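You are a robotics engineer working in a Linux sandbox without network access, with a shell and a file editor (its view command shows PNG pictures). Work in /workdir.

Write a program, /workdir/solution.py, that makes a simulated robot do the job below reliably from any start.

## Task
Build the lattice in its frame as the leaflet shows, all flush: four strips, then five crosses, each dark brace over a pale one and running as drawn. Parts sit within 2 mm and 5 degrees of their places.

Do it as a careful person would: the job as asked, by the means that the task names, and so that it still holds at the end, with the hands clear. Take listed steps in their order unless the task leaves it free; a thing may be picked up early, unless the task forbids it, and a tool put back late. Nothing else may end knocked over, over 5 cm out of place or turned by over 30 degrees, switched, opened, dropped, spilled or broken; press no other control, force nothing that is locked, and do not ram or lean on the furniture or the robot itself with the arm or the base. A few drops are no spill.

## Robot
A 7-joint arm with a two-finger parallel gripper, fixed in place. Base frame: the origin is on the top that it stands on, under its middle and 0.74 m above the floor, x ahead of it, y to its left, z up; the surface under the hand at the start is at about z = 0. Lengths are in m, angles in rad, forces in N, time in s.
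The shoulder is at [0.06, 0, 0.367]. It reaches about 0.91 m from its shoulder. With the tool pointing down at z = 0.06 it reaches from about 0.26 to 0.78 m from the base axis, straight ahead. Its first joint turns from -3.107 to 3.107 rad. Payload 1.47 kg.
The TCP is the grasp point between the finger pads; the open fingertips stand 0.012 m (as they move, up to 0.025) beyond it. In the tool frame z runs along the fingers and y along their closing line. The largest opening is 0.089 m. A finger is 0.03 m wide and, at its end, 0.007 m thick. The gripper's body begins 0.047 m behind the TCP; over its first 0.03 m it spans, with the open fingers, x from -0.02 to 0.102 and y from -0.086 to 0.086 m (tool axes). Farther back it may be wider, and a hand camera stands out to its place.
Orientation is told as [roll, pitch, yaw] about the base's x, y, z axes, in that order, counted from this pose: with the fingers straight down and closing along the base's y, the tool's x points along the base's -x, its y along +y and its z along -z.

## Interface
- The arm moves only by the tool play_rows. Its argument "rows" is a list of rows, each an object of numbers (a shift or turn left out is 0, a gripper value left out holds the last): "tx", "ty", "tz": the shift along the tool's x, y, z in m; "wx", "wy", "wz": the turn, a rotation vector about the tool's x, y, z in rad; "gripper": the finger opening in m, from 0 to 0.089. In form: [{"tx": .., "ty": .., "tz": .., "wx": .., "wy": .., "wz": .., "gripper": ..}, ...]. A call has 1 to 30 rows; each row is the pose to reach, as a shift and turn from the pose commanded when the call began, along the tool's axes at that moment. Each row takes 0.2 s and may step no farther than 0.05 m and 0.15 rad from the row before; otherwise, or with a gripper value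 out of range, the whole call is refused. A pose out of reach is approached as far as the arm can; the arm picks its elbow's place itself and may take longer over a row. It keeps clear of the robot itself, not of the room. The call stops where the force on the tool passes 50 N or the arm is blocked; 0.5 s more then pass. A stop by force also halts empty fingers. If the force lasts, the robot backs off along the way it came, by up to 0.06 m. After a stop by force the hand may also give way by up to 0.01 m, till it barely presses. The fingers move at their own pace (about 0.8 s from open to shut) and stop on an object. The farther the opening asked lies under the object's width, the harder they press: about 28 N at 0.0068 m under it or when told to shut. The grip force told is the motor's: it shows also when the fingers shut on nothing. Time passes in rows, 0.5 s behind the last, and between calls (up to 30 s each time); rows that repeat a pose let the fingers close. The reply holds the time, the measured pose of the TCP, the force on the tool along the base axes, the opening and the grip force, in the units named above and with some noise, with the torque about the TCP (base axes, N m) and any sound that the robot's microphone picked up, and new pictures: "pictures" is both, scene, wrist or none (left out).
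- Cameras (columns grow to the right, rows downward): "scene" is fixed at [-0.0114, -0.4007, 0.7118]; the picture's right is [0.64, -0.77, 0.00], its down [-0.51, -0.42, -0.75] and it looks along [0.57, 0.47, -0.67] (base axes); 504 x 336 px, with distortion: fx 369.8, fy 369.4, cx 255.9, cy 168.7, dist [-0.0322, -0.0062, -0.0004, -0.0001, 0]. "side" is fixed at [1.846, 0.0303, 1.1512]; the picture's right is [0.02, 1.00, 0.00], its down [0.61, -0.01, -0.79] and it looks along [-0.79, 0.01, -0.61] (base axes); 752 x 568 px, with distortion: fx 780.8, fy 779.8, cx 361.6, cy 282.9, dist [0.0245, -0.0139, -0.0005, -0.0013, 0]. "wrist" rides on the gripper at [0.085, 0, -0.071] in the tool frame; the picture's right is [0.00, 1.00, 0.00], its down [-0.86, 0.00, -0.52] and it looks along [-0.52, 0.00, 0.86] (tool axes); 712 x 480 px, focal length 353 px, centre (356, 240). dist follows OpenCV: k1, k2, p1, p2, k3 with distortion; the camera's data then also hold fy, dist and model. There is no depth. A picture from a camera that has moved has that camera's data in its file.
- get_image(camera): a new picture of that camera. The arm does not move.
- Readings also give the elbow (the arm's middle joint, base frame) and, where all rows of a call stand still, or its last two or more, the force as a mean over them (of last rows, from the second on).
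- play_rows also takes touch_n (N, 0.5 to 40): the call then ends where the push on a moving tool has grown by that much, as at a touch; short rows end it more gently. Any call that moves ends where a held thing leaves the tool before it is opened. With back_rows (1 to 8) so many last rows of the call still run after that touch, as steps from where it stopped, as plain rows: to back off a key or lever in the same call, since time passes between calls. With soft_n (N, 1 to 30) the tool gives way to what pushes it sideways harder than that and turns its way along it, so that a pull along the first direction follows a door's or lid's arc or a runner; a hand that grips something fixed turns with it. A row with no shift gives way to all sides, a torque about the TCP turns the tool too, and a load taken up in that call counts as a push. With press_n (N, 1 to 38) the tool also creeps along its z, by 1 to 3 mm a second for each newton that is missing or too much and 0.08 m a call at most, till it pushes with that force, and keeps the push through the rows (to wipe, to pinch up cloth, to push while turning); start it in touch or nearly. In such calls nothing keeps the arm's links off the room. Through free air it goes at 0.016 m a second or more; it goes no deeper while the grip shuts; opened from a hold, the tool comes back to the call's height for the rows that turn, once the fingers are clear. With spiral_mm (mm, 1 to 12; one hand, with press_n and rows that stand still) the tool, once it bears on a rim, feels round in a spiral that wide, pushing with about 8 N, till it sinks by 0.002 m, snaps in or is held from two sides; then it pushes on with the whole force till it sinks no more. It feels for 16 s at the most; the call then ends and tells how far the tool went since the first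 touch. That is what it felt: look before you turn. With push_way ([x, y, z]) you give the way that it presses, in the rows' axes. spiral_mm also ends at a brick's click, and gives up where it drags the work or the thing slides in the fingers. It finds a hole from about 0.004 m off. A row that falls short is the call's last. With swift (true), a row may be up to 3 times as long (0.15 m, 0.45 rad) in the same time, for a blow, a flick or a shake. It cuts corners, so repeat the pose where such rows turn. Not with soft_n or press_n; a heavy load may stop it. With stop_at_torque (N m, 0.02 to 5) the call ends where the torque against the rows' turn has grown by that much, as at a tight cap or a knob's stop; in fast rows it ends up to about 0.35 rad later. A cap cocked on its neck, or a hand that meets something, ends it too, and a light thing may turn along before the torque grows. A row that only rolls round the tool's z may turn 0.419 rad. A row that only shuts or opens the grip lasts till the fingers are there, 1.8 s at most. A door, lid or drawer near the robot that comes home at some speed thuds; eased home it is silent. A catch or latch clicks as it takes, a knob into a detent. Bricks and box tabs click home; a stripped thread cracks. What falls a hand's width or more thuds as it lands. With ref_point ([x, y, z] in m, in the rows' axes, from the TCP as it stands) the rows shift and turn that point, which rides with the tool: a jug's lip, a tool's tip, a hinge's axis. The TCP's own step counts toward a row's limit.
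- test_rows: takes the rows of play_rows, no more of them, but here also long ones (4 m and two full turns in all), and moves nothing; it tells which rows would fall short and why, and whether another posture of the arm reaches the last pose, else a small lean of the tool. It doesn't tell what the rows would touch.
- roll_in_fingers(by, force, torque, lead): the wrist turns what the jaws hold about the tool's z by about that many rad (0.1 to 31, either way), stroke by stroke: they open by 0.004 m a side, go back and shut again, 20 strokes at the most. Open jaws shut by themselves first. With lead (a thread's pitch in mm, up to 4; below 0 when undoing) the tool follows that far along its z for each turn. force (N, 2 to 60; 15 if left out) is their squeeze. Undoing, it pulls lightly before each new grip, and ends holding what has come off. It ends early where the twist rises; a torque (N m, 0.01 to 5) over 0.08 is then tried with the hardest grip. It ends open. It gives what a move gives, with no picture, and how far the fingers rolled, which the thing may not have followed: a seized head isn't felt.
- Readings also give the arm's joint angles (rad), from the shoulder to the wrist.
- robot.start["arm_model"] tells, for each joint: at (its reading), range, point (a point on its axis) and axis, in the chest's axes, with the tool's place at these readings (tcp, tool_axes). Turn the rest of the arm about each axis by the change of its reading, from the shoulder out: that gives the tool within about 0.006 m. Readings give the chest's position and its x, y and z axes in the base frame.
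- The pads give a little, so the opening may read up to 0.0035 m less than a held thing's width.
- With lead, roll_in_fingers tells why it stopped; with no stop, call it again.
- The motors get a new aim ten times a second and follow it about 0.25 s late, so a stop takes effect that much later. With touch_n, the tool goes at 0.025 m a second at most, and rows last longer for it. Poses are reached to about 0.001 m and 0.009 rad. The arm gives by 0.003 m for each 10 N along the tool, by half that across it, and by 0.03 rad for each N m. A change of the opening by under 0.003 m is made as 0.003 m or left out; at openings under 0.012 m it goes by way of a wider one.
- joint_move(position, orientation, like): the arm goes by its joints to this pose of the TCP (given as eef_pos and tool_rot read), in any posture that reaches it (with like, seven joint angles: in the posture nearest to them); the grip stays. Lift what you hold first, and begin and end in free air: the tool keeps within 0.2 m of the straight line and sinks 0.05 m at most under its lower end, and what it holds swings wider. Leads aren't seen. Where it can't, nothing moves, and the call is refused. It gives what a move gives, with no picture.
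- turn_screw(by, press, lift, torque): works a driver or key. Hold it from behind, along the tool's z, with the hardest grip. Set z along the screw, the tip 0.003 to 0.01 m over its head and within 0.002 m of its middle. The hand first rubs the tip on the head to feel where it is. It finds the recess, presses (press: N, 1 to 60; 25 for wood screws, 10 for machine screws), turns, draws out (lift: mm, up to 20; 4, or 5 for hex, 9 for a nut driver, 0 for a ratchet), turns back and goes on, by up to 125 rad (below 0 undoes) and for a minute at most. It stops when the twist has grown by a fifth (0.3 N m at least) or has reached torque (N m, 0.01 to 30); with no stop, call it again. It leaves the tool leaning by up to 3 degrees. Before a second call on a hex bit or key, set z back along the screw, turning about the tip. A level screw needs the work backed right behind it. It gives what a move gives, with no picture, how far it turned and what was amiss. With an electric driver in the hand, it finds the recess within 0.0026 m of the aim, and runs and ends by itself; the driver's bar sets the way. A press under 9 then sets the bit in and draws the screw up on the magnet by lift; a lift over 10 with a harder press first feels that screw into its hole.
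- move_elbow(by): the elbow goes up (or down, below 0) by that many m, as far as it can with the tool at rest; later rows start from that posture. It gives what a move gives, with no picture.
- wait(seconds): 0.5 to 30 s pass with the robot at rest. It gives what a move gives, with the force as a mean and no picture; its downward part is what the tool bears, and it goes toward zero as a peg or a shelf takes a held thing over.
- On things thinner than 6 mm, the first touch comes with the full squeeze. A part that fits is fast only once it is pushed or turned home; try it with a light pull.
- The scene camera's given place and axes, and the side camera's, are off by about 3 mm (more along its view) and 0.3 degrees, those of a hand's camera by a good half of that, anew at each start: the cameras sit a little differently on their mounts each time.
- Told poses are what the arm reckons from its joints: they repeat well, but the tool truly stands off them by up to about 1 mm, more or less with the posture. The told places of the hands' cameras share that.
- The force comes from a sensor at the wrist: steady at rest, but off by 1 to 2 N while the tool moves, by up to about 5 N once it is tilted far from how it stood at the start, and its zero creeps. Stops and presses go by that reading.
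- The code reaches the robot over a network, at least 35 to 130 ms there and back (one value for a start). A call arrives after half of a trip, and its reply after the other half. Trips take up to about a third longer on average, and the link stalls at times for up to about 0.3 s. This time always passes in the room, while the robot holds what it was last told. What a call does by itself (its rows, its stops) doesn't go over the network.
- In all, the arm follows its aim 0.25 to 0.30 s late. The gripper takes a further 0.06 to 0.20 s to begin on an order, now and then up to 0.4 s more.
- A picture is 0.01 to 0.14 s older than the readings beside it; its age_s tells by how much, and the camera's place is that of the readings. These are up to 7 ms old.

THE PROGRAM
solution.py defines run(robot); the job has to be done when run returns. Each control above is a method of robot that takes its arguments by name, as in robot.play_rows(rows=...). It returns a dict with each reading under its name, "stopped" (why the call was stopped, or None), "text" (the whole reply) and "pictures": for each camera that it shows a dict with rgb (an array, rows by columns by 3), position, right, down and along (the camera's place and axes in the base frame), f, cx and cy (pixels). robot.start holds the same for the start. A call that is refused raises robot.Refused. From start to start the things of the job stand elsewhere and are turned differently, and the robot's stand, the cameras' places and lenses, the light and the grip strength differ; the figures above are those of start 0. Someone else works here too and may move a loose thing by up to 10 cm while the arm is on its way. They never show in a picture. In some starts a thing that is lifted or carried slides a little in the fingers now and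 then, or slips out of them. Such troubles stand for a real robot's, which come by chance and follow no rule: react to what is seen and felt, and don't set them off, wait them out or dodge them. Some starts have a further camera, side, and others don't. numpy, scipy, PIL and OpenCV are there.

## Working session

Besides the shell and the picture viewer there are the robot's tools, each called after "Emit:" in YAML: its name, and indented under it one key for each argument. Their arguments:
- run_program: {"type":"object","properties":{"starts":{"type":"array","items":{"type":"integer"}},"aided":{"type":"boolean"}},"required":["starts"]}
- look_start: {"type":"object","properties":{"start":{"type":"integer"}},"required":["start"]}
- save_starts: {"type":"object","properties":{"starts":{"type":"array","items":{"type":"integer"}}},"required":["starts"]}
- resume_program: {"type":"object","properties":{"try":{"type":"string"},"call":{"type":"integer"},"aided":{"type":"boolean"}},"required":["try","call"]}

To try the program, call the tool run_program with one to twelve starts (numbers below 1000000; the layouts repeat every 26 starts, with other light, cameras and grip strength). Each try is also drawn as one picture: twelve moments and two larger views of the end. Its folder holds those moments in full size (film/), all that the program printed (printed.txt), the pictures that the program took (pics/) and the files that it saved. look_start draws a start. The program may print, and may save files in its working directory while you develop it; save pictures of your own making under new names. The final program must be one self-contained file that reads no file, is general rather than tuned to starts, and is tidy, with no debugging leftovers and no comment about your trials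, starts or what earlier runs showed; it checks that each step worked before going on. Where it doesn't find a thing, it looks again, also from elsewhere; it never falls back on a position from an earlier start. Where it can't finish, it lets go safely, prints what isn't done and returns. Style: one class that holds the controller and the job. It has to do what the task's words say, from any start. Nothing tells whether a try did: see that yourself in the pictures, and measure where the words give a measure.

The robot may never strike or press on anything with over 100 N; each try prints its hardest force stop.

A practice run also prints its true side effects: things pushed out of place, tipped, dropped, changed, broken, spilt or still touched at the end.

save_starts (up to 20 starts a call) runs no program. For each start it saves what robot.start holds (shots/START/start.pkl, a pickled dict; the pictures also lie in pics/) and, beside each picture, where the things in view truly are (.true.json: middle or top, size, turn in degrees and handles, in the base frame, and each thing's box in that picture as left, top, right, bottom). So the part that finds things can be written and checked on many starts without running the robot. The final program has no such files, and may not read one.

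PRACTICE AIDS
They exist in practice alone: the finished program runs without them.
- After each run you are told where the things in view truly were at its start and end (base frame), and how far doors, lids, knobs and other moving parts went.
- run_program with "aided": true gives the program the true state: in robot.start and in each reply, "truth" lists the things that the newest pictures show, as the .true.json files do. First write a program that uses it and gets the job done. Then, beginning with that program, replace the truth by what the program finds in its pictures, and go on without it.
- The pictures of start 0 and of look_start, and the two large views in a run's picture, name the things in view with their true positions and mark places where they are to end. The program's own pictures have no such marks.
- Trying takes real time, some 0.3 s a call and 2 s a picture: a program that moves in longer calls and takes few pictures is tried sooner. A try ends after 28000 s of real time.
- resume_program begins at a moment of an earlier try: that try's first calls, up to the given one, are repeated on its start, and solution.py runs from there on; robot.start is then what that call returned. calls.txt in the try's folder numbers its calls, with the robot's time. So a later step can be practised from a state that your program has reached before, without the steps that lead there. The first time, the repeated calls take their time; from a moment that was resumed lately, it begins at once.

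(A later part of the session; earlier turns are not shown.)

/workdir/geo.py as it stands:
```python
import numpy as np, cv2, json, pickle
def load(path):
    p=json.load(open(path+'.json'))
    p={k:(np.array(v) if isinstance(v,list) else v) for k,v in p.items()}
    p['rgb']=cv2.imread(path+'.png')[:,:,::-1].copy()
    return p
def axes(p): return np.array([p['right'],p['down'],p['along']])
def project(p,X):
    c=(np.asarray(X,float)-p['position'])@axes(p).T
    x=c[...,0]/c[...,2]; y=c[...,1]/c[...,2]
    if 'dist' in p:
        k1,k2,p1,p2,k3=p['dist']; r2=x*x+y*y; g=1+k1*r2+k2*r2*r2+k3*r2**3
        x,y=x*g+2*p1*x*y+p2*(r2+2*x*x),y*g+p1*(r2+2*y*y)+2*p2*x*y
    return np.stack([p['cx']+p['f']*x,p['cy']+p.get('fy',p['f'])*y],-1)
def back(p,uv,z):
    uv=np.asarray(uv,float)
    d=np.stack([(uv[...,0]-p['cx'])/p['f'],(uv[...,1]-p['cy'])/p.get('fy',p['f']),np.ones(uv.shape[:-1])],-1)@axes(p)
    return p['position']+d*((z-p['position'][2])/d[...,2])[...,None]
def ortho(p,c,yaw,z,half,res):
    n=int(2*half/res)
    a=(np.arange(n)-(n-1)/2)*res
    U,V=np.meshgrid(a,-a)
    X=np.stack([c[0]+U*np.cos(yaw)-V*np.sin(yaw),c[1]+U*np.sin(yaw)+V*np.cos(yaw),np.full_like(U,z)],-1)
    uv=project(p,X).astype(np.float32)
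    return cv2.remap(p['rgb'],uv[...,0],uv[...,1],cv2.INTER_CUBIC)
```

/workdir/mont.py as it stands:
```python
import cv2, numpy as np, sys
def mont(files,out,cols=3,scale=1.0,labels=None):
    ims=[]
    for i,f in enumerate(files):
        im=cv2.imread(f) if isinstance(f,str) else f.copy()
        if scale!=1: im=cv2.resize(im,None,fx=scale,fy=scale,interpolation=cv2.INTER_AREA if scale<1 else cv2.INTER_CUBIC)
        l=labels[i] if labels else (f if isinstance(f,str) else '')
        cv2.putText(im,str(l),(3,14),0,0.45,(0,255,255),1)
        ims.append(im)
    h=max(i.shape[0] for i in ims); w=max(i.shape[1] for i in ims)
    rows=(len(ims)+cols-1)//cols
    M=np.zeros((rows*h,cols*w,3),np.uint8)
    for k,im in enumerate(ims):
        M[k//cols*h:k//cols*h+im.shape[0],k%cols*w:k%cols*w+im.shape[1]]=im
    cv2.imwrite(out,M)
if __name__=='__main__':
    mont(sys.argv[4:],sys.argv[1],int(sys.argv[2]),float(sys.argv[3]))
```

```bash
cd /workdir; cat src/e_job.py; cat build.py off.py
```

```text
    # ------------------------------------------------------------------ the survey

    def survey(self):
        pictures = self.robot.start['pictures']
        views = [self.make_view(picture, self.opening if name == 'wrist' else None)
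                 for name, picture in pictures.items() if name != 'side']
        self.frame = self.find_frame(views, (0.3, 0), 0.7)
        if self.frame is None:
            raise RuntimeError('the frame was not found')
        x, y = self.frame[:2, 3]
        bearing = np.arctan2(y, x - SHOULDER[0])
        self.rise(0.38)
        self.jump(pose(x, y, 0.38, bearing - 135 * DEG) @ HAND_DOWN)
        views = []
        for turn in (-135, -45, 45, 135):
            self.travel(pose(x, y, HIGH, bearing + turn * DEG) @ HAND_DOWN)
            views.append(self.look())
        self.frame = self.find_frame(views, (x, y), 0.05)
        self.calibrate(views)
        self.leaflet = self.find_leaflet(views)
        self.find_racks(views)
        for height, turn, aside in ((0.2, 90, 0.07), (0.2, 0, -0.07), (0.2, -90, 0.07), (0.13, -45, -0.05), (0.13, 45, 0.05)):
            tool = pose(*self.frame[:2, 3], height, bearing + turn * DEG) @ HAND_DOWN
            self.travel(max((tool @ pose(y=aside), tool @ pose(y=-aside), tool), key=lambda t: min(self.margin(t), 0.01)))
            views.append(self.look())
        self.calibrate(views)
        self.align_frame(views)
        drawing = carry(self.leaflet @ pose(roll=np.pi / 2 - SHEET_LEAN), [*PLAN_CENTRE, 0])
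        self.plan = self.read_plan([self.look_at(drawing, 0.2, yaw_of(self.leaflet) - np.pi / 2)])
        self.say('frame', self.frame[:2, 3] * 1e3, yaw_of(self.frame) / DEG, 'plan', [int(a / DEG) for c, a in self.plan])  #D
        self.tip = self.touch(self.rim_spot(HAND_DOWN @ pose(z=-self.tip), 0)) - FRAME_TOP
        self.say('tip', self.tip)  #D

    def jump(self, tool):
        bearing, turn = self.wrist_turn(tool)
        angles = Rotation.from_matrix(tool[:3, :3] @ READING_ZERO).as_euler('xyz')
        self.read(self.robot.joint_move(position=tool[:3, 3].tolist(), orientation=angles.tolist(),
                                        like=[float(bearing), 0, 0, 2.1, 0, 1.1, float(turn)]))
        self.n += 1  #D
        self.aim = tool

    # ------------------------------------------------------------------ taking a part

    def either_way(self, place, grip):
        """The place as it is or turned end for end, whichever suits the arm in this grip."""
        return max((place, place @ pose(yaw=np.pi)), key=lambda way: self.ease(way @ grip))

    def ease(self, tool):
        room = min(self.margin(tool), self.margin(pose(z=0.04) @ tool))
        return min(room, 0) + 0.1 * min(room, 0.02) - 1e-4 * abs(self.wrist_turn(tool)[1]) + (room > 0)

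    def rim_spot(self, grip, height):
        """The middle of the side of the frame that is easiest to get at."""
        sides = [self.frame @ pose(yaw=k * np.pi / 2) @ pose(y=(FRAME_INNER + FRAME_OUTER) / 2, z=height) for k in range(4)]
        return max((self.either_way(side, grip) for side in sides), key=lambda side: self.ease(side @ grip))

    def choose_grip(self, kind, part, goal):
        """The most upright grip that the arm can take and bring to the goal: by the faces, else by the ends."""
        grips = []
        for lean in np.array([0, -3, 3, -6, 6, -9, -12, 9, 12]) * DEG:
            depth = min(8 * MM if kind == 'dark' else 10 * MM, 12.5 * MM - FINGER_HALF * abs(np.sin(lean)))
            shift = {'long': -15 * MM, 'short': -10 * MM}.get(kind, 0)
            grips.append((False, pose(x=-shift, z=-depth, pitch=lean) @ HAND_DOWN @ pose(z=-self.tip)))
        if kind in ('pale', 'dark'):
            for lean in np.arange(0, 40, 3) * -DEG:
                depth = 11 * MM - 9 * MM * abs(np.sin(lean))
                grips.append((True, pose(z=-depth, yaw=np.pi / 2, pitch=lean) @ HAND_DOWN @ pose(x=6 * MM, z=8.8 * MM - self.tip)))
        for by_ends, grip in grips:
            start, end = self.either_way(part, grip), self.either_way(goal, grip)
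            if min(self.ease(start @ grip), self.ease(end @ grip)) > 0.5:
                return by_ends, grip @ np.linalg.inv(self.jaw), start
        raise RuntimeError(f'a {NAMES[kind]} is out of reach')

    def find_part(self, views, kind, near, span):
        """The exact pose of a part that stands near this one, or None."""
        material, half, z = 'dark' if kind == 'dark' else 'pale', HALF_LENGTH[kind], near[2, 3]
        top = grid(np.linspace(-1, 1, 14) * (half - 3 * MM), [-1.5 * MM, 1.5 * MM], z)
        tips = grid([2 * MM - half, half - 2 * MM], 0, z)
        marks = [(material, top, 1), (material, top * [1, 3.2, 1], -0.7),
                 (material, tips, 0.3), (material, tips * [(half + 2 * MM) / (half - 2 * MM), 1, 1], -0.3)]
        score, rough = self.search(views, marks, near[:2, 3], span, yaw_of(near) + np.arange(-4, 5) * MM / half, 0.7 * MM)
        part, share = self.fit(views, self.part_edges(kind), rough @ pose(z=z), [1.5 * MM, MM, 0.2 * MM, 0, 0, 0.02],
                               (6, 3, 2, 2), dark=kind == 'dark')
        self.say('part', kind, 'score %.2f share %.2f' % (score, share), 'fit', offset(near, part)[[0, 1, 2, 5]] * 1e3, 'grow %.2f' % self.dbg[3][6])  #D
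        self.dump('part')  #D
        return part if score > 0.25 and share > 0.6 else None

    def grasp(self, kind, part, goal):
        """Takes a standing part and lifts it."""
        self.by_ends, grip, part = self.choose_grip(kind, part, goal)
        self.say('GRASP', kind, 'ends' if self.by_ends else 'faces', 'lean %.0f' % np.degrees(np.arccos(min(1, -grip[2, 2]))), 'q7 %.1f' % self.wrist_turn(part @ grip)[1], 'margin %.3f' % self.margin(part @ grip))  #D
        self.travel(pose(z=0.04) @ part @ grip, WIDE_OPEN if self.by_ends else 0.018)
        part = self.find_part([self.look()], kind, part, 10 * MM)
        if part is None:
            raise RuntimeError('part not seen')
        self.move(pose(z=0.016) @ part @ grip, 0.012)
        if not self.move(part @ grip, 3 * MM, touch_n=6):
            raise RuntimeError('fingers blocked')
        rest = self.force  #D
        self.set_grip(0.066 if self.by_ends else 0.0)
        self.say('grip', self.opening, self.reply['grasp_force'], 'F', self.force - rest, 'err', offset(part @ grip, self.tool) * 1e3, 'q', self.reply['joint angles'][2::3])  #D
        if abs(self.opening - (2 * HALF_LENGTH[kind] if self.by_ends else THICKNESS)) > 3.6 * MM:
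            raise RuntimeError('nothing gripped')
        miss = offset(part, self.tool @ np.linalg.inv(grip))
        free = [0, 1, 1, 1, 0, 1] if self.by_ends else [1, 0, 1, 0, 1, 0]
        self.kind, self.held = kind, np.linalg.inv(grip) @ twist(-miss * free)
        self.move(pose(z=0.012) @ self.aim, 3 * MM)
        self.rise(max(TRAVEL_HEIGHT, self.aim[2, 3] + 0.02))

    def pick(self, kind, goal):
        name = 'strips' if kind in ('long', 'short') else 'braces'
        spots = {place: self.racks[name] @ pose(*place[1:], RACKED_TOP)
                 for place in RACK_PLACES[name] if place[0] == kind and (name, place) not in self.taken}
        place = min(spots, key=lambda p: abs(np.linalg.norm(spots[p][:2, 3] - SHOULDER[:2]) - 0.4))
        self.grasp(kind, spots[place], goal)
        self.taken.add((name, place))

    def check_held(self, view):
        """Whether the part still sits in the fingers as it was taken. Refines its pose there."""
        edges, guess, dark = self.part_edges(self.kind), view['tool'] @ self.held, self.kind == 'dark'
        crosswise = abs(edges[:, 3]) > 0.5
        if self.by_ends:
            spread = [0.5 * MM, MM, MM, 0.02, 0.006, 0.03]
        else:
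            ahead = carry(self.held, edges[:, :3])[:, 0]
            clear = (ahead > 18 * MM) | (ahead < -55 * MM) | (crosswise & (ahead < -18 * MM))
            edges, crosswise = edges[clear], crosswise[clear]
            spread = [0.5 * MM, 0.3 * MM, 0.3 * MM, 0, 0.003, 0.004 if self.kind in ('long', 'short') else 0.002]
        part, share = self.fit([view], edges, guess, spread, (6, 3, 2), dark, True)
        self.dump('held')  #D
        points, hit, normal, _ = self.trace(view, edges[crosswise], guess, 14, dark, True)  #D
        gap = ((hit - self.project(view, carry(guess, points))) * normal).sum(1) / np.maximum(abs(normal[:, 1]), .3)  #D
        key = np.round(points[:, 0] / 0.0069) + 100 * points[:, 2]  #D
        self.say('held share %.2f' % share, offset(guess, part) * 1e3, 'grow %.2f' % self.dbg[3][6], 'w', self.opening, 'px', {int(k): round(float(np.median(gap[key == k])), 1) for k in np.unique(key)})  #D
        self.held = np.linalg.inv(view['tool']) @ part
        if not self.by_ends and not dark:
            miss = offset(self.jaw, self.held @ HAND_DOWN)
            self.jaw = self.jaw @ pose(y=0.6 * (miss[1] - miss[0] * miss[5]), yaw=0.6 * miss[5] * (self.kind != 'pale'))
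        return share > 0.5

    # ------------------------------------------------------------------ setting a part in

    def insert(self, place):
        """Sets the held part into its place: one end goes in first and bears on the wall, then the other follows."""
        half = HALF_LENGTH[self.kind]
        goal = self.either_way(self.frame @ place, np.linalg.inv(self.held))
        self.travel(pose(z=0.075) @ goal @ np.linalg.inv(self.held))
        view = self.look()
        frame, share = self.fit([view], self.frame_edges(), self.frame, [2 * MM, 2 * MM, MM, 2e-3, 2e-3, 0.01], (6, 3, 2))
        self.say('frame share %.2f' % share, offset(self.frame, frame) * 1e3, 'q', self.reply['joint angles'][2::3])  #D
        goal = frame @ np.linalg.inv(self.frame) @ goal
        goal = pose(*goal[:3, 3], yaw_of(goal))
        if not self.check_held(view):
            raise RuntimeError('moved in the fingers')
        grip, play = np.linalg.inv(self.held), END_PLAY[self.kind]
        dip = 3 * MM
        tilt = dip / half
        lateral = np.eye(4)

        def tool(x, z, pitch):
            return goal @ lateral @ pose(half + x, 0, z, pitch=pitch) @ pose(-half, 0, HEIGHT) @ grip

        def ends():
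            """Where the two lower corners are, from their places at the level of the rim."""
            return carry(np.linalg.inv(goal) @ self.tool @ self.held, grid([half, -half], 0, -HEIGHT)) - grid([half, -half], 0, 0)

        def go(x, z, pitch, tag):
            target = tool(x, z, pitch)
            if not self.follow(self.line(self.aim, target, 1.5 * MM, tilt / 3) + [target] * 3, touch_n=14):
                raise RuntimeError('blocked')
            force = (self.force - rest) @ goal[:3, :3]
            self.say('  ', tag, np.array([x, z]) * 1e3, ends()[0] * 1e3, ends()[1, 1:] * 1e3, 'F', force, 'T', ((np.array(self.reply['ft_torque']) - rest_t) @ goal[:3, :3]))  #D
            return force

        x = play - 2.5 * MM
        self.move(tool(x, 2.5 * MM, tilt), 0.012)
        for attempt in range(15):
            aside = ends()[:, 1]
            if abs(aside).max() < (0.35 * MM if self.kind in ('long', 'short') else 0.5 * MM):
                break
            lateral = lateral @ pose(y=-0.4 * aside.mean(), yaw=-0.4 * (aside[0] - aside[1]) / (2 * half))
            above = tool(x, 2.5 * MM, tilt)
            self.play([pose(z=2 * MM) @ above @ twist(np.random.uniform(-1, 1, 6) * [2 * MM, 3 * MM, 0, 0, 0, 0.03]), above, above, above])
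        self.say('   settled', attempt, aside * 1e3)  #D
        rest = self.force
        rest_t = np.array(self.reply['ft_torque'])  #D
        force = go(x, -dip, tilt, 'B')
        if force[2] > 2:
            raise RuntimeError('on the rim')
        for x in play + np.arange(-0.5, 3, 1) * MM:
            force = go(x, -dip, tilt, 'C')
            if force[0] < -0.8:
                break
        else:
            raise RuntimeError('no wall')
        wall = ends()[0, 0] + dip * tilt
        force = go(wall + 0.5 * MM, -dip - 0.5 * MM, 0, 'D')
        corners = carry(grip, grid([-FINGER_HALF, FINGER_HALF] if self.by_ends else 0, 0, self.tip - 8.8 * MM * self.by_ends))
        last = (1.5 * MM - corners[:, 2].min() if self.by_ends or self.kind == 'dark' else 2 * MM) - HEIGHT
        x = wall - play
        for z in np.r_[-dip - MM, np.linspace(-dip - MM, last, int(-last / 0.005) + 1)[1:]]:
            force = go(x, z, 0, 'E')
            if abs(force[0]) > 0.8:
                x += force[0] / SIDE_STIFFNESS + 0.4 * MM * np.sign(force[0])
                force = go(x, z, 0, 'e')
            if force[2] > 3:
                break
        self.check_held(self.look())  #D
        self.set_grip(WIDE_OPEN if self.by_ends else 0.015)
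        self.held = None
        self.move(pose(z=0.022) @ self.aim, 6 * MM)
        return goal

    def touch(self, spot):
        """Presses on a spot with the shut fingers. Returns the tool's height there."""
        grip = HAND_DOWN @ pose(z=-self.tip) @ np.linalg.inv(self.jaw)
        tools = [spot @ grip, spot @ pose(yaw=np.pi) @ grip]
        tool = max(tools, key=lambda t: (self.ease(t) > 0.5, t[:3, 0] @ self.aim[:3, 0]))
        above = pose(z=0.018) @ tool
        if np.linalg.norm(offset(self.aim, above)[:2]) < 0.15 and np.linalg.norm(offset(self.aim, above)[3:]) < 0.8 and self.aim[2, 3] < 0.1:
            self.move(above, 0.02, 0.0)
        else:
            self.travel(above, 0.0)
        rest = self.force
        self.move(pose(z=-4 * MM) @ tool, 2 * MM, touch_n=20)
        height, push = self.tool[2, 3], self.force[2] - rest[2]
        self.say('  touch %.1f' % ((height - tool[2, 3]) * 1e3), 'F', self.force - rest)  #D
        self.move(above, 0.01)
        self.trim()
        return height

    def run(self):
        self.survey()
        steps = [('long', pose(y=y)) for y in (STRIP_OFFSET, -STRIP_OFFSET)]
        steps += [('short', pose(x=x, yaw=np.pi / 2)) for x in (STRIP_OFFSET, -STRIP_OFFSET)]
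        steps += [('pale', pose(*cell, yaw=-way)) for cell, way in self.plan]
        steps += [('dark', pose(*cell, yaw=way)) for cell, way in self.plan]
        try:
            for kind, place in steps:
                self.pick(kind, self.frame @ place)
                goal = self.insert(place)
                for x in ((-CELL_PITCH, CELL_PITCH) if kind in ('long', 'short') else (0,)):
                    self.touch(goal @ pose(x=x))
        except RuntimeError as trouble:
            self.say('FAIL', trouble)
            self.look()
            self.robot.get_image(camera='scene')
        self.look_at(self.frame[:3, 3], 0.2, 0)


def run(robot):
    import sys, io  #D
    sys.stdout, out = open('log.txt', 'w', buffering=1), sys.stdout  #D
    LatticeJob(robot).run()
    sys.stdout = out; print(''.join(l for l in open('log.txt') if 'FAIL' in l or 'TROUBLE' in l or 'one' in l)[-500:])  #D
import glob,sys
src=open('src/a_head.py').read()+'class LatticeJob:\n'+''.join(open(f).read() for f in sorted(glob.glob('src/[b-y]_*.py')))
if len(sys.argv)>1: src=''.join(l for l in src.splitlines(True) if not l.rstrip().endswith('#D'))
compile(src,'s','exec'); open('solution.py','w').write(src); print(len(src.splitlines()),'lines')
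import glob,sys,time,json,os
import numpy as np, cv2
from geo import load
from mont import mont
np.set_printoptions(precision=2,suppress=True,linewidth=200)
src=open('src/a_head.py').read()+'class Job:\n'+''.join(open(f).read() for f in sorted(glob.glob('src/[b-y]_*.py')))
exec(compile(src,'job','exec'))
CAM=np.eye(4); a=np.arctan2(.5165,.8562); CAM[:3,:3]=np.array([[0,1,0],[-np.cos(a),0,-np.sin(a)],[-np.sin(a),0,np.cos(a)]]).T; CAM[:3,3]=.085,0,-.071
def new():
    j=Job.__new__(Job); j.mount=np.eye(4); j.gain=np.ones(3,np.float32); j.tool=np.eye(4); return j
def view(j,f,w=.0888):
    p=load(f[:-4] if f.endswith('png') else f)
    if 'wrist' in f:
        C=np.eye(4); C[:3,:3]=np.array([p['right'],p['down'],p['along']]).T; C[:3,3]=p['position']; j.tool=C@np.linalg.inv(CAM); return j.make_view(p,w)
    return j.make_view(p)
def truth(s):
    th={}
    for f in glob.glob(f'shots/{s}/pics/*.true.json'):
        for t in json.load(open(f))['things']: th[(t['name'],tuple(t['centre']))]=t
    return list(th.values())
def draw(j,k=1):
    views,tr,gaps,x=j.dbg; out=[]; i=0
    for v,(p,hit,n,_) in zip(views,tr):
        im=np.clip(v['rgb'][:,:,::-1],0,255).astype(np.uint8).copy(); im[v['free']==0]=im[v['free']==0]//2+np.uint8([60,0,0])
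        im=cv2.resize(im,None,fx=k,fy=k,interpolation=cv2.INTER_CUBIC)
        for h in hit:
            cv2.circle(im,tuple(np.round((h+.5)*k-.5).astype(int)),1,(255,0,0) if abs(gaps[i])<.8 else (0,0,255),-1); i+=1
        out.append(im)
    return out
```

```bash
cd /workdir; for s in 1 10; do echo == $s; grep -E "GRASP|TRUE|held|FAIL|STOP" runs/011_start$s/log.txt | cut -c1-220; done
```

```text
== 1
[25 53s] GRASP long faces lean 0 q7 1.0 margin 0.095
[35 72s]    TRUE [-0.31 -0.59 -0.46] 1 [0.086, 0.107]
[35 72s] held share 1.00 [-0.58 -0.03  0.37  0.    0.46  4.63] grow 0.09 w 0.006 px {-5: 1.7, -4: 1.8, 5: 2.4, 14: -4.9}
[49 94s]    TRUE [-0.23 -0.09 -0.29] 0 [0.014, 0.034]
[49 94s] held share 0.99 [ 0.19  0.01  0.06 -0.    1.55  0.6 ] grow 0.19 w 0.006 px {-5: -0.1, -4: -0.4, 5: -0.3}
[57 112s] GRASP long faces lean 0 q7 0.9 margin 0.069
[68 132s]    TRUE [-0.29 -0.75  0.46] 0 [0.087, 0.107]
[68 132s] held share 0.95 [-0.75  0.13  0.38 -0.    0.7  -1.2 ] grow 0.19 w 0.006 px {-5: 1.5, -4: 2.2, 5: 3.0, 14: -4.8}
[79 149s]    TRUE [ 0.45 -0.01 -0.55] 0 [0.013, 0.034]
[79 149s] held share 0.96 [ 0.03 -0.5   0.04  0.    0.49  0.24] grow 0.27 w 0.006 px {-5: 3.5, -4: 0.1, 5: 0.2}
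[87 167s] GRASP short faces lean 0 q7 0.9 margin 0.041
[97 185s]    TRUE [ 0.38  0.61 -4.55] 2 [0.078, 0.105]
[97 185s] held share 0.83 [-0.   -0.27  0.02 -0.   -0.73 -1.09] grow -0.20 w 0.006 px {}
[101 192s] FAIL on the rim
== 10
[25 55s] GRASP long faces lean 0 q7 0.2 margin 0.132
[34 71s]    TRUE [-0.04 -0.03 -0.48] 0 [0.087, 0.108]
[34 71s] held share 0.96 [ 0.09 -0.59  0.11 -0.    0.43  0.95] grow 0.19 w 0.006 px {-5: 3.7, -4: 0.1, 5: 0.1}
[45 89s]    TRUE [-1.21  0.87 -0.17] 0 [0.014, 0.035]
[45 89s] held share 1.00 [-0.13 -0.2   0.22 -0.    0.42 -0.16] grow 0.22 w 0.006 px {-5: 3.1, -4: 0.8, 5: 1.0}
[53 107s] GRASP long faces lean 0 q7 0.1 margin 0.128
[62 123s]    TRUE [-0.47  1.17  0.92] 1 [0.087, 0.108]
[62 123s] held share 0.99 [-0.17 -0.1   0.29 -0.    2.44 -0.64] grow 0.23 w 0.006 px {-5: 2.6, -4: 1.2, 5: 1.0}
[73 142s]    TRUE [-0.89  0.8  -0.19] 0 [0.014, 0.034]
[73 142s] held share 0.97 [ 0.18  0.14  0.05 -0.    1.06  0.69] grow 0.26 w 0.006 px {-5: 4.0, -4: -0.2, 5: -0.2}
[81 159s] GRASP short faces lean 0 q7 -0.1 margin 0.125
[90 176s]    TRUE [-0.65  0.08  0.5 ] 1 [0.086, 0.107]
[90 176s] held share 0.96 [ 0.    0.49  0.06 -0.   -1.18 -1.38] grow 0.11 w 0.006 px {}
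[104 199s]    TRUE [-0.69 -0.46 -0.26] 0 [0.013, 0.034]
[104 199s] held share 1.00 [ 0.    0.09 -0.02  0.    0.87 -0.1 ] grow 0.29 w 0.006 px {}
[112 217s] GRASP short faces lean 0 q7 -0.0 margin 0.122
[121 233s]    TRUE [-1.24 -0.32  0.2 ] 0 [0.088, 0.108]
[121 233s] held share 0.97 [-0.    0.25 -0.01 -0.    0.65  0.77] grow 0.22 w 0.006 px {}
[132 251s]    TRUE [-1.42 -0.33 -0.33] 0 [0.014, 0.035]
[132 251s] held share 1.00 [ 0.    0.02  0.01 -0.    0.17 -0.19] grow 0.28 w 0.006 px {}
[140 269s] GRASP pale faces lean 0 q7 1.1 margin 0.045
[150 288s]    TRUE [-0.2   0.26  0.12] 1 [0.087, 0.107]
[150 288s] held share 0.59 [-0.88 -0.81  0.09 -0.    0.68 -0.85] grow 0.15 w 0.006 px {-5: 9.4, 3: -4.9, 5: 7.7}
[160 305s]    TRUE [-0.09  1.17 -0.57] 0 [0.014, 0.035]
[160 305s] held share 0.82 [-0.34  0.03 -0.1  -0.   -2.29 -0.66] grow 0.16 w 0.006 px {-5: 0.2, 3: 7.4, 5: -0.9}
[165 315s] GRASP pale faces lean 0 q7 1.1 margin 0.015
[175 334s]    TRUE [-0.58  0.55  0.68] 0 [0.086, 0.107]
[175 334s] held share 0.77 [-0.32  0.18 -0.24  0.   -0.43 -1.05] grow 0.13 w 0.006 px {-5: 9.2, 3: -2.6, 5: 8.7}
[186 352s]    TRUE [-0.09  0.72  0.12] 0 [0.014, 0.035]
[186 352s] held share 0.70 [-0.15 -0.13  0.14  0.    0.02  0.58] grow 0.26 w 0.006 px {-5: 0.9, 3: 10.7, 5: -0.4}
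[191 362s] GRASP pale faces lean 9 q7 1.2 margin -0.000
[200 379s]    TRUE [-0.13  0.58 -0.3 ] 1 [0.087, 0.107]
[200 379s] held share 0.83 [ 0.07 -0.02  0.   -0.    0.78 -0.7 ] grow 0.13 w 0.006 px {-5: 0.2, 3: 0.3, 5: 7.6}
[211 397s]    TRUE [-0.04  0.09 -0.21] 0 [0.014, 0.034]
[211 397s] held share 0.60 [ 0.09 -0.08 -0.01  0.   -0.09 -0.28] grow 0.24 w 0.006 px {-5: 7.8, 3: 2.9, 5: 0.8}
[216 407s] GRASP pale ends lean 15 q7 -0.5 margin 0.003
[225 423s]    TRUE [-0.95 -0.01  0.26] 0 [0.086, 0.107]
[225 423s] held share 0.87 [  0.43  -0.81  -0.22 -17.48  -1.04   0.33] grow 0.01 w 0.0768 px {3: -1.4}
[234 438s]    TRUE [-1.39  0.35  0.23] 1 [0.025, 0.045]
[234 438s] held share 0.89 [ 0.07 -0.03 -0.08 -2.67  0.36  0.78] grow 0.02 w 0.0768 px {-7: -0.4}
[239 450s] GRASP pale ends lean 24 q7 -0.5 margin 0.001
[248 467s]    TRUE [-0.72  0.46  0.25] 0 [0.088, 0.108]
[248 467s] held share 0.50 [  0.     0.3   -0.2    1.36   0.06 -13.4 ] grow -0.14 w 0.0768 px {}
[248 467s] FAIL moved in the fingers
```

```bash
cd /workdir; for s in 0 2 3; do echo == $s; grep -E "TRUE|FAIL" runs/010_start$s/log.txt | cut -c1-120; done;  for s in 4 6 7 8 11; do echo == $s; grep -E "TRUE|FAIL" runs/011_start$s/log.txt | cut -c1-120; done; head -30 runs/011_start9/log.txt | cut -c1-200; ls runs/011_start9
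```

```text
== 0
[34 74s]    TRUE [-0.08  0.84 -0.39] 1 [0.086, 0.107]
[44 91s]    TRUE [-0.31  0.44  0.68] 0 [0.013, 0.034]
[62 129s]    TRUE [0.38 0.78 0.46] 1 [0.087, 0.107]
[72 146s]    TRUE [-0.11  0.38  0.46] 0 [0.014, 0.034]
[90 182s]    TRUE [-0.62 -0.85  0.42] 1 [0.086, 0.107]
[102 202s]    TRUE [-31.73 -31.66  -2.05] 0 [0.012, 0.032]
[102 202s]    TRUE [ 29.78 -30.91  -1.75] 0 [0.012, 0.032]
[102 202s]    TRUE [-0.66 -0.54  0.25] 0 [0.013, 0.034]
[120 236s]    TRUE [-0.48 -0.49  0.46] 0 [0.086, 0.107]
[130 253s]    TRUE [-31.76  31.3   -2.62] 0 [0.012, 0.032]
[130 253s]    TRUE [29.76 30.67 -2.73] 0 [0.012, 0.032]
[130 253s]    TRUE [-0.6   0.22  0.26] 0 [0.014, 0.035]
[148 290s]    TRUE [ 0.39 -0.02 -0.05] 0 [0.087, 0.107]
[159 308s]    TRUE [ 1.12 -0.49  0.43] 0 [0.014, 0.034]
[174 336s]    TRUE [0.08 0.57 0.6 ] 0 [0.088, 0.108]
[184 353s]    TRUE [-0.75  0.07  0.02] 0 [0.015, 0.036]
[198 379s]    TRUE [-0.02  0.39  0.72] 1 [0.088, 0.108]
[209 397s]    TRUE [-21.49  22.17  -2.37] 0 [0.012, 0.032]
[209 397s]    TRUE [ 22.49 -21.85  -2.36] 0 [0.012, 0.032]
[209 397s]    TRUE [22.51 23.15 -2.45] 0 [0.012, 0.032]
[209 397s]    TRUE [-21.51 -20.83  -2.28] 0 [0.012, 0.032]
[209 397s]    TRUE [0.5  0.17 0.64] 0 [0.015, 0.035]
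[223 422s]    TRUE [-0.41  0.58 -0.22] 0 [0.087, 0.108]
[231 435s]    TRUE [0.11 1.29 0.37] 0 [0.024, 0.044]
[245 464s]    TRUE [-0.67 -0.99  0.69] 0 [0.088, 0.108]
[253 476s]    TRUE [-0.58  0.12  0.32] 1 [0.024, 0.044]
[268 508s]    TRUE [ 0.12  0.48 -0.07] 1 [0.087, 0.108]
[277 523s]    TRUE [ 0.48 -0.03 -8.82] 0 [0.012, 0.032]
[277 523s]    TRUE [ 0.48 -0.01  0.18] 1 [0.021, 0.041]
[292 552s]    TRUE [ 0.93 -0.17  0.59] 1 [0.087, 0.107]
[300 565s]    TRUE [ 1.02 -0.23 -8.29] 0 [0.012, 0.032]
[300 565s]    TRUE [ 1.04 -0.26  0.71] 1 [0.021, 0.041]
[316 596s]    TRUE [0.8  0.83 0.41] 1 [0.087, 0.107]
[324 609s]    TRUE [22.92 21.89 -9.13] 0 [0.012, 0.032]
[324 609s]    TRUE [-21.13 -22.07  -9.27] 0 [0.012, 0.032]
[324 609s]    TRUE [ 22.87 -21.11  -9.3 ] 0 [0.012, 0.032]
[324 609s]    TRUE [-20.08  21.93  -9.09] 0 [0.012, 0.032]
[324 609s]    TRUE [ 0.89 -0.09 -9.2 ] 0 [0.012, 0.032]
[324 609s]    TRUE [ 0.9  -0.13  0.8 ] 0 [0.022, 0.042]
[338 635s]    TRUE [-0.53 -0.1   0.74] 1 [0.086, 0.107]
[345 646s]    TRUE [  0.37  -0.16 -16.75] 0 [0.012, 0.032]
[345 646s]    TRUE [-0.64  0.78  1.26] 1 [0.03, 0.05]
[359 675s]    TRUE [-0.43  1.14  0.57] 0 [0.087, 0.107]
[367 687s]    TRUE [ -0.82   0.19 -11.62] 0 [0.012, 0.032]
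[367 687s]    TRUE [0.18 1.16 0.39] 0 [0.024, 0.044]
== 2
[34 66s]    TRUE [-0.37  0.11  0.09] 0 [0.087, 0.107]
[45 84s]    TRUE [ 0.39 -0.18  0.39] 0 [0.013, 0.034]
[62 119s]    TRUE [-0.12  0.68  0.52] 0 [0.086, 0.107]
[73 137s]    TRUE [0.1  0.98 0.22] 0 [0.014, 0.034]
[91 172s]    TRUE [-0.19  0.57  0.59] 0 [0.087, 0.107]
[103 191s]    TRUE [-32.36 -30.89  -1.19] 0 [0.012, 0.032]
[103 191s]    TRUE [ 29.87 -31.11  -1.14] 0 [0.012, 0.032]
[103 191s]    TRUE [-1.14  0.12 -0.29] 0 [0.013, 0.033]
[113 212s] FAIL part not seen
== 3
[34 67s]    TRUE [-0.01 -0.73  0.53] 1 [0.088, 0.108]
[45 85s]    TRUE [-0.47 -0.18 -0.25] 0 [0.014, 0.035]
[62 118s]    TRUE [ 0.25 -0.18  0.67] 0 [0.087, 0.108]
[75 139s]    TRUE [-0.53 -0.64  0.53] 0 [0.014, 0.035]
[92 173s]    TRUE [ 0.55 -0.65 -0.1 ] 0 [0.087, 0.107]
[104 193s]    TRUE [ 31.26 -30.42  -2.07] 0 [0.012, 0.032]
[104 193s]    TRUE [-29.55 -30.31  -2.33] 0 [0.012, 0.032]
[104 193s]    TRUE [ 0.9   0.04 -0.26] 0 [0.014, 0.035]
[120 224s] FAIL the arm was stopped on its way
== 4
[34 68s]    TRUE [ 0.64 -0.43 -0.49] 0 [0.087, 0.108]
[48 91s]    TRUE [ 0.16  0.65 -0.03] 0 [0.014, 0.034]
[65 125s]    TRUE [0.47 0.56 0.08] 0 [0.087, 0.107]
[81 150s]    TRUE [-0.07  0.3   0.56] 0 [0.014, 0.034]
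[99 188s]    TRUE [-1.1   0.58  0.56] 1 [0.087, 0.107]
[111 208s]    TRUE [-1.6   0.04 -0.14] 0 [0.014, 0.035]
[128 244s] FAIL the arm was stopped on its way
== 6
[34 73s]    TRUE [ 0.02  0.25 -0.09] 1 [0.087, 0.108]
[46 93s]    TRUE [ 0.54 -0.07  0.37] 0 [0.014, 0.034]
[64 129s]    TRUE [-0.5   0.   -0.15] 1 [0.087, 0.107]
[74 146s]    TRUE [0.12 0.16 0.25] 0 [0.014, 0.034]
[92 183s]    TRUE [-0.87  0.6   0.39] 1 [0.087, 0.107]
[104 203s]    TRUE [-0.92 -0.06  0.09] 0 [0.014, 0.034]
[122 239s]    TRUE [-1.1   0.23 -0.2 ] 0 [0.087, 0.107]
[132 256s]    TRUE [-0.85  1.19 -0.01] 0 [0.014, 0.034]
[151 293s]    TRUE [-0.16  0.87  0.46] 1 [0.087, 0.107]
[161 309s]    TRUE [ 0.27 -0.04 -0.39] 1 [0.014, 0.034]
[176 338s]    TRUE [-0.18 -0.44 -0.57] 0 [0.087, 0.107]
[187 356s]    TRUE [ 0.22  0.79 -0.28] 0 [0.014, 0.035]
[201 382s]    TRUE [0.07 0.18 0.23] 0 [0.087, 0.107]
[212 400s]    TRUE [0.56 1.06 0.11] 0 [0.014, 0.034]
[226 425s]    TRUE [-0.3   0.58 -0.34] 0 [0.087, 0.107]
[237 444s]    TRUE [ 0.94  1.01 -0.39] 0 [0.014, 0.035]
[251 469s]    TRUE [-0.48  1.03  0.8 ] 0 [0.086, 0.107]
[261 484s]    TRUE [-0.42  0.85  0.28] 1 [0.024, 0.044]
[275 512s]    TRUE [-0.02  0.7   0.16] 1 [0.087, 0.107]
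[284 526s]    TRUE [ 0.52  1.08 -0.04] 1 [0.021, 0.041]
[299 554s]    TRUE [ 0.01  0.9  -0.89] 0 [0.086, 0.106]
[309 570s]    TRUE [-0.74  0.41 -0.41] 0 [0.021, 0.041]
[325 602s]    TRUE [-0.01  0.95 -0.15] 1 [0.087, 0.107]
[334 616s]    TRUE [0.29 0.27 0.06] 1 [0.021, 0.041]
[350 647s]    TRUE [-0.45  0.77 -0.04] 1 [0.087, 0.108]
[360 663s]    TRUE [0.78 0.59 0.09] 0 [0.022, 0.042]
[374 689s]    TRUE [-0.67  0.87  0.5 ] 0 [0.086, 0.107]
[383 702s]    TRUE [-0.36  1.57  1.32] 1 [0.025, 0.045]
== 7
[34 69s]    TRUE [-1.03 -0.35 -0.07] 0 [0.087, 0.107]
[45 87s]    TRUE [-0.01  0.23 -0.3 ] 0 [0.014, 0.035]
[62 120s] FAIL moved in the fingers
== 8
[34 72s]    TRUE [ 0.41 -0.21  0.11] 0 [0.087, 0.107]
[44 88s]    TRUE [-0.97 -0.67  0.16] 0 [0.014, 0.034]
[62 124s]    TRUE [ 0.66 -0.57  0.67] 0 [0.087, 0.107]
[73 142s]    TRUE [-0.34 -1.46  0.34] 0 [0.014, 0.034]
[91 180s]    TRUE [ 1.79 -0.21  0.35] 1 [0.086, 0.108]
[103 200s]    TRUE [ 1.83 -0.54 -0.18] 0 [0.014, 0.035]
[121 235s]    TRUE [ 0.74 -0.05  0.2 ] 0 [0.086, 0.107]
[131 252s]    TRUE [ 0.42 -0.3   0.22] 0 [0.014, 0.035]
[149 286s]    TRUE [-0.38 -0.83  0.01] 0 [0.087, 0.107]
[162 307s]    TRUE [-0.42 -0.05  0.22] 0 [0.014, 0.034]
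[177 334s]    TRUE [ 0.49  0.33 -0.09] 0 [0.087, 0.107]
[187 351s]    TRUE [ 0.48 -1.01 -0.09] 0 [0.014, 0.034]
[201 376s]    TRUE [ 0.22 -0.95  0.63] 0 [0.088, 0.108]
[211 392s]    TRUE [ 1.6  -1.51  0.84] 0 [0.015, 0.035]
[225 417s]    TRUE [ 0.93 -0.7   0.19] 0 [0.088, 0.108]
[235 433s]    TRUE [ 0.74 -1.13  0.27] 0 [0.015, 0.035]
[250 460s]    TRUE [ 0.32 -0.56  0.4 ] 0 [0.088, 0.108]
[265 484s]    TRUE [0.17 0.22 0.57] 0 [0.014, 0.035]
[280 512s]    TRUE [ 0.85 -1.14 -0.16] 1 [0.087, 0.107]
[289 526s]    TRUE [ 1.13 -0.65  0.45] 1 [0.022, 0.042]
[304 553s]    TRUE [ 0.5  -1.02 -0.04] 1 [0.087, 0.107]
[313 567s]    TRUE [-0.18 -0.3   0.24] 1 [0.022, 0.043]
[329 598s]    TRUE [-0.7  -0.41  0.03] 1 [0.087, 0.107]
[340 615s]    TRUE [-0.44 -0.36  0.12] 1 [0.022, 0.042]
[356 645s]    TRUE [ 0.47 -1.27  0.1 ] 0 [0.087, 0.107]
[364 658s]    TRUE [-0.82 -0.74 -0.13] 1 [0.021, 0.042]
[379 685s]    TRUE [-0.55 -0.62  0.37] 1 [0.086, 0.107]
[389 701s]    TRUE [ 0.35 -0.51 -0.24] 0 [0.021, 0.041]
== 11
[34 63s]    TRUE [-0.16 -0.16 -0.28] 0 [0.087, 0.108]
[46 82s]    TRUE [-0.17  0.23 -0.19] 0 [0.014, 0.034]
[63 117s]    TRUE [-0.36  0.16 -0.64] 0 [0.087, 0.108]
[77 139s]    TRUE [-0.12  0.18 -0.04] 0 [0.013, 0.034]
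[94 173s]    TRUE [ 0.74  0.12 -0.05] 1 [0.087, 0.108]
[117 208s]    TRUE [-0.36 -1.14  0.06] 0 [0.014, 0.034]
[136 249s]    TRUE [-0.89 -0.91 -0.13] 0 [0.087, 0.107]
[147 267s]    TRUE [-0.94 -0.29  0.5 ] 0 [0.013, 0.034]
[164 299s]    TRUE [0.28 0.35 0.03] 0 [0.087, 0.107]
[174 315s]    TRUE [ 1.2  -0.3   0.69] 0 [0.014, 0.034]
[189 343s]    TRUE [0.13 0.29 0.27] 1 [0.087, 0.107]
[200 361s]    TRUE [ 0.73  0.98 -0.26] 0 [0.014, 0.035]
[215 388s]    TRUE [ 0.14 -0.61  0.22] 1 [0.087, 0.107]
[224 404s]    TRUE [ 0.89 -0.86 -0.22] 1 [0.014, 0.035]
[238 428s]    TRUE [ 0.52 -0.84 -0.07] 0 [0.087, 0.107]
[250 447s]    TRUE [ 0.32 -0.93  0.06] 0 [0.014, 0.034]
[264 472s]    TRUE [ 0.74 -0.46 -0.02] 0 [0.087, 0.107]
[275 490s]    TRUE [ 0.77 -0.21  0.14] 0 [0.014, 0.034]
[289 514s]    TRUE [ 0.65 -0.23  0.19] 0 [0.087, 0.107]
[299 530s]    TRUE [ 0.62 -1.13  0.06] 0 [0.021, 0.041]
[313 554s]    TRUE [ 0.95 -0.93  0.75] 1 [0.088, 0.108]
[322 569s]    TRUE [ 1.58 -0.43  0.56] 0 [0.022, 0.042]
[336 594s]    TRUE [ 0.54 -0.63  0.42] 1 [0.087, 0.107]
[346 610s]    TRUE [ 0.88 -0.54  0.17] 0 [0.021, 0.041]
[360 634s]    TRUE [ 0.65 -1.13  0.85] 2 [0.087, 0.108]
[370 649s]    TRUE [ 0.55 -0.79  0.98] 1 [0.021, 0.042]
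[384 674s]    TRUE [-0.11 -0.44  0.73] 0 [0.087, 0.107]
[393 688s]    TRUE [ 0.19 -1.33  0.78] 0 [0.022, 0.042]
calibration 0.97 [ 0.01  1.13 -0.74  0.01  1.65  0.2 ] [0.9  0.94 0.95]
leaflet 1.77 [ 0.36 -0.25] 132.0
rack strips 1.02 [0.3  0.23] -219.0
notches 6.1516876 42.46292
rack braces 1.65 [0.3  0.21] -217.5
calibration 0.95 [-0.26  1.38 -0.45  0.8   1.42  1.9 ] [0.89 0.93 0.94]
slots [198.  53. 198.  53.]
plan 0.66 [-37.  -1.  16.  -0.  28.  -0.  16.  -0. -40.]
[22 42s] frame [497.45  32.39] 135.05999182688424 plan [-45, 45, 45, 45, -45]
[24 49s]   touch -0.2 F [-4.13 -1.31 11.14]
[25 50s] tip 0.024300000000000002
[25 50s] GRASP long faces lean 0 q7 -0.1 margin 0.100
[27 53s] part long score 0.49 share 0.64 fit [-12.15  -3.17   0.05  27.67] grow 0.26
[30 58s] grip 0.006 27.1 F [ 0.   -0.05 -0.05] err [-0.1   0.09 -0.25  4.    4.   -1.81] q [0.094, 0.094]
[34 66s] frame share 0.89 [ 0.15  0.01  0.01 -1.39 -2.33  0.12] q [-0.155, 0.478]
[34 66s] held share 0.46 [-0.01 -0.56  0.04 -0.   -0.75 -2.32] grow 0.13 w 0.006 px {-5: 4.9, -4: -6.5, 5: 10.7, 14: 0.1}
[34 66s] FAIL moved in the fingers
calls.txt
d027_part.jpg
d034_held.jpg
film
film.png
log.txt
pics
printed.txt
solution.py
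```

View /workdir/runs/011_start7/film.png

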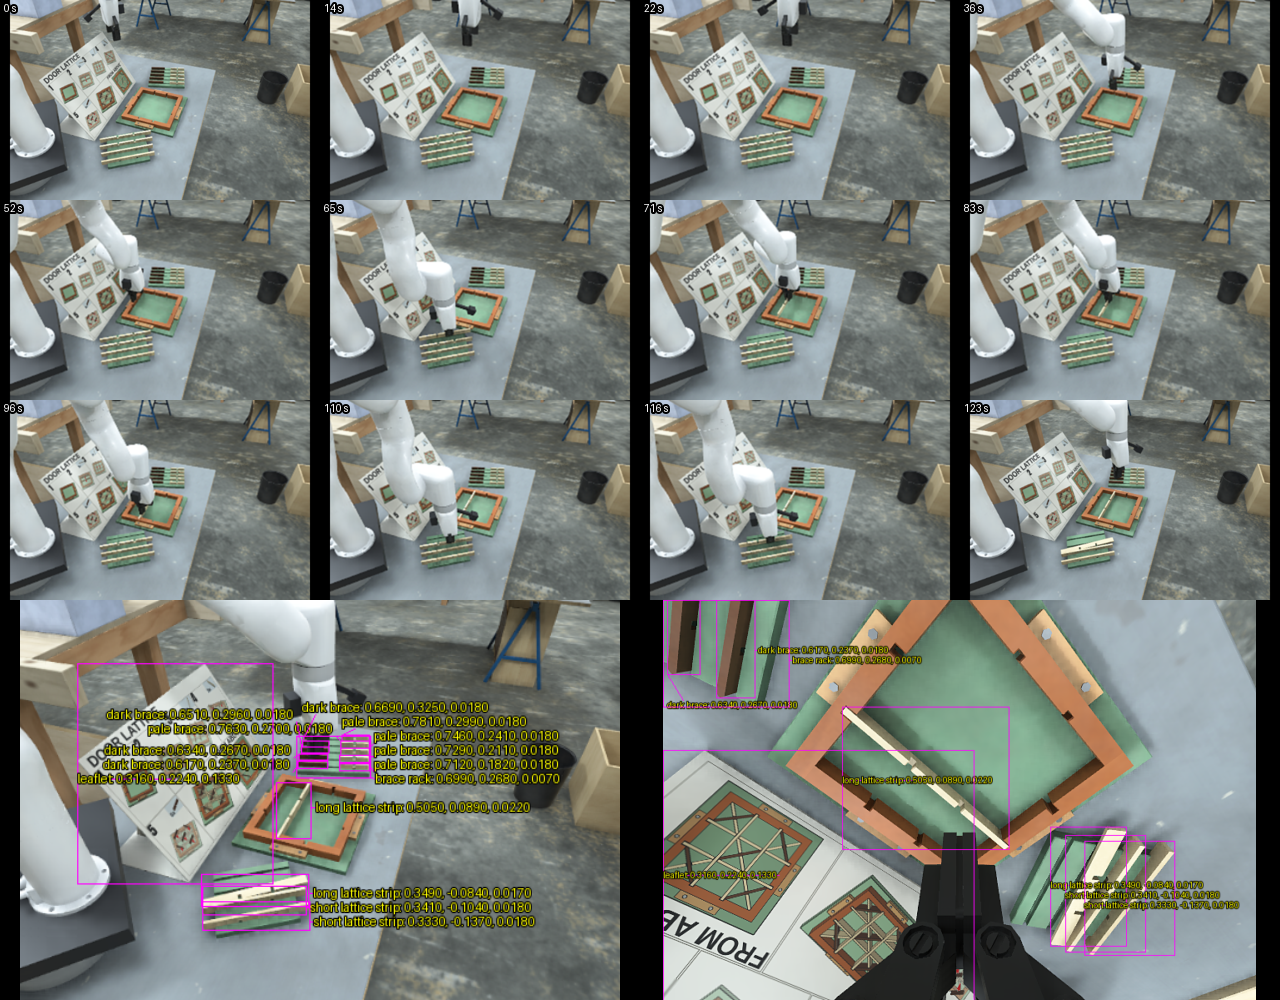

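```bash
cd /workdir; ls runs/011_start7/pics runs/011_start7/film; cat runs/011_start7/printed.txt | cut -c1-300 | head -60; sed -n 52,64p runs/011_start7/calls.txt | cut -c1-250; tail -8 runs/011_start7/log.txt | cut -c1-250
```

```text
runs/011_start7/film:
00_0s.png
01_14s.png
02_22s.png
03_36s.png
04_52s.png
05_65s.png
06_71s.png
07_83s.png
08_96s.png
09_110s.png
10_116s.png
11_123s.png

runs/011_start7/pics:
000_scene.json
000_scene.png
000_side.json
000_side.png
000_wrist.json
000_wrist.png
005_wrist.json
005_wrist.png
008_wrist.json
008_wrist.png
010_wrist.json
010_wrist.png
013_wrist.json
013_wrist.png
015_wrist.json
015_wrist.png
018_wrist.json
018_wrist.png
020_wrist.json
020_wrist.png
023_wrist.json
023_wrist.png
025_wrist.json
025_wrist.png
028_wrist.json
028_wrist.png
034_wrist.json
034_wrist.png
043_wrist.json
043_wrist.png
057_wrist.json
057_wrist.png
070_wrist.json
070_wrist.png
079_wrist.json
079_wrist.png
080_wrist.json
080_wrist.png
081_scene.json
081_scene.png
083_wrist.json
083_wrist.png
[60 117s] STOP stopped in row 6: the held thing left the tool; the commanded pose is now the measured one [-0.73  0.44 -0.23] [365.2 -74.2 100.2] []
[60 117s] KEY stopped in row 6 the held thing left the tool; the commanded pose is now the measured one
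[62 120s] FAIL moved in the fingers

52 103.4 s play_rows
53 105.0 s play_rows
54 107.9 s play_rows
55 108.0 s get_image
56 109.6 s play_rows
57 111.8 s play_rows
58 113.7 s play_rows
59 115.7 s play_rows
60 117.2 s play_rows
61 120.0 s play_rows
62 120.1 s get_image
63 120.2 s get_image
64 120.4 s get_image
[55 108s] part long score 1.30 share 0.96 fit [0.1  1.1  0.01 0.29] grow 0.29
[58 114s] grip 0.0061 20.1 F [-0.06 -0.14  0.11] err [ 0.27  0.08  0.21 -2.   -0.    0.52] q [-0.087, 0.063]
[60 117s] STOP stopped in row 6: the held thing left the tool; the commanded pose is now the measured one [-0.73  0.44 -0.23] [365.2 -74.2 100.2] []
[60 117s] KEY stopped in row 6 the held thing left the tool; the commanded pose is now the measured one
[62 120s] frame share 0.98 [-0.02  0.26  0.19 -1.81  0.61  0.44] q [-0.093, 0.595]
[62 120s] held share 0.04 [ 0.73 -0.   -0.2   0.    0.72 -0.04] grow -0.17 w 0.0 px {5: -2.7}
[62 120s] FAIL moved in the fingers
[64 123s] trim [-0.51  0.14 -0.5   0.01  7.   -1.59]
```

```bash
cd /workdir; head -12 runs/011_start7/log.txt | cut -c1-200; python3 - <<'E'
import pickle,glob
s=pickle.load(open(sorted(glob.glob('shots/*/start.pkl'))[0],'rb'))
for j in s['arm_model']['joints'] if 'joints' in s['arm_model'] else s['arm_model']: print(j)
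E
python3 mont.py v/a.png 2 1 runs/011_start7/pics/020_wrist.png runs/011_start7/pics/023_wrist.png runs/011_start7/pics/025_wrist.png runs/011_start7/pics/083_wrist.png; cat kin.py | head -50
```

```text
calibration 0.99 [ 0.49 -0.49  1.84  1.37 -1.06  0.62] [0.93 0.99 1.01]
leaflet 1.74 [0.32 0.23] 46.5
rack strips 1.76 [ 0.35 -0.09] -103.5
notches 125.74926 -0.0717926
rack braces 1.58 [0.7  0.27] 60.0
calibration 0.98 [ 0.27 -0.43  2.07  1.68 -0.55  0.71] [0.94 1.01 1.03]
slots [ 55. 205.  55. 205.]
plan 0.63 [-54.   1.  48.   0.  47.  -1.  49.   0. -50.]
[22 45s] frame [527.28  67.24] 44.8936354644421 plan [-45, 45, 45, 45, -45]
[24 52s]   touch -0.2 F [-4.01 -1.24 10.14]
[25 54s] tip 0.024300000000000002
[25 54s] GRASP long faces lean 0 q7 0.1 margin 0.083
at
range
point
axis
slides
tcp
tool_axes
import numpy as np, pickle
from scipy.spatial.transform import Rotation as Rot
class Kin:
    def __init__(s,st):
        m=st['arm_model']; s.at=np.array(m['at']); s.lim=np.array(m['range'])
        c=np.array(st['chest position']); s.pt=np.array(m['point'])+c; s.ax=np.array(m['axis']); s.ax/=np.linalg.norm(s.ax,axis=1)[:,None]
        s.tcp=np.array(m['tcp'])+c; s.R=np.array(m['tool_axes']).T
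    def fk(s,q):
        R=np.eye(3); t=np.zeros(3); P=[];A=[]
        Rs=Rot.from_rotvec(s.ax*(np.asarray(q)-s.at)[:,None]).as_matrix()
        for i in range(7):
            P.append(R@s.pt[i]+t); A.append(R@s.ax[i])
            t=t+R@(s.pt[i]-Rs[i]@s.pt[i]); R=R@Rs[i]
        return R@s.tcp+t,R@s.R,np.array(P),np.array(A)
if __name__=='__main__':
    np.set_printoptions(precision=4,suppress=True)
    for n in (0,3):
        k=Kin(pickle.load(open(f'shots/{n}/start.pkl','rb')))
        print(k.fk(np.zeros(7)))
        print(k.fk([0,0,0,2,0,1.1,0]))
    print(k.fk([2.421, -2.018, -0.874, 2.215, -1.491, 2.206, -3.063])[0],[0.4368, 0.1757, 0.2881])
```

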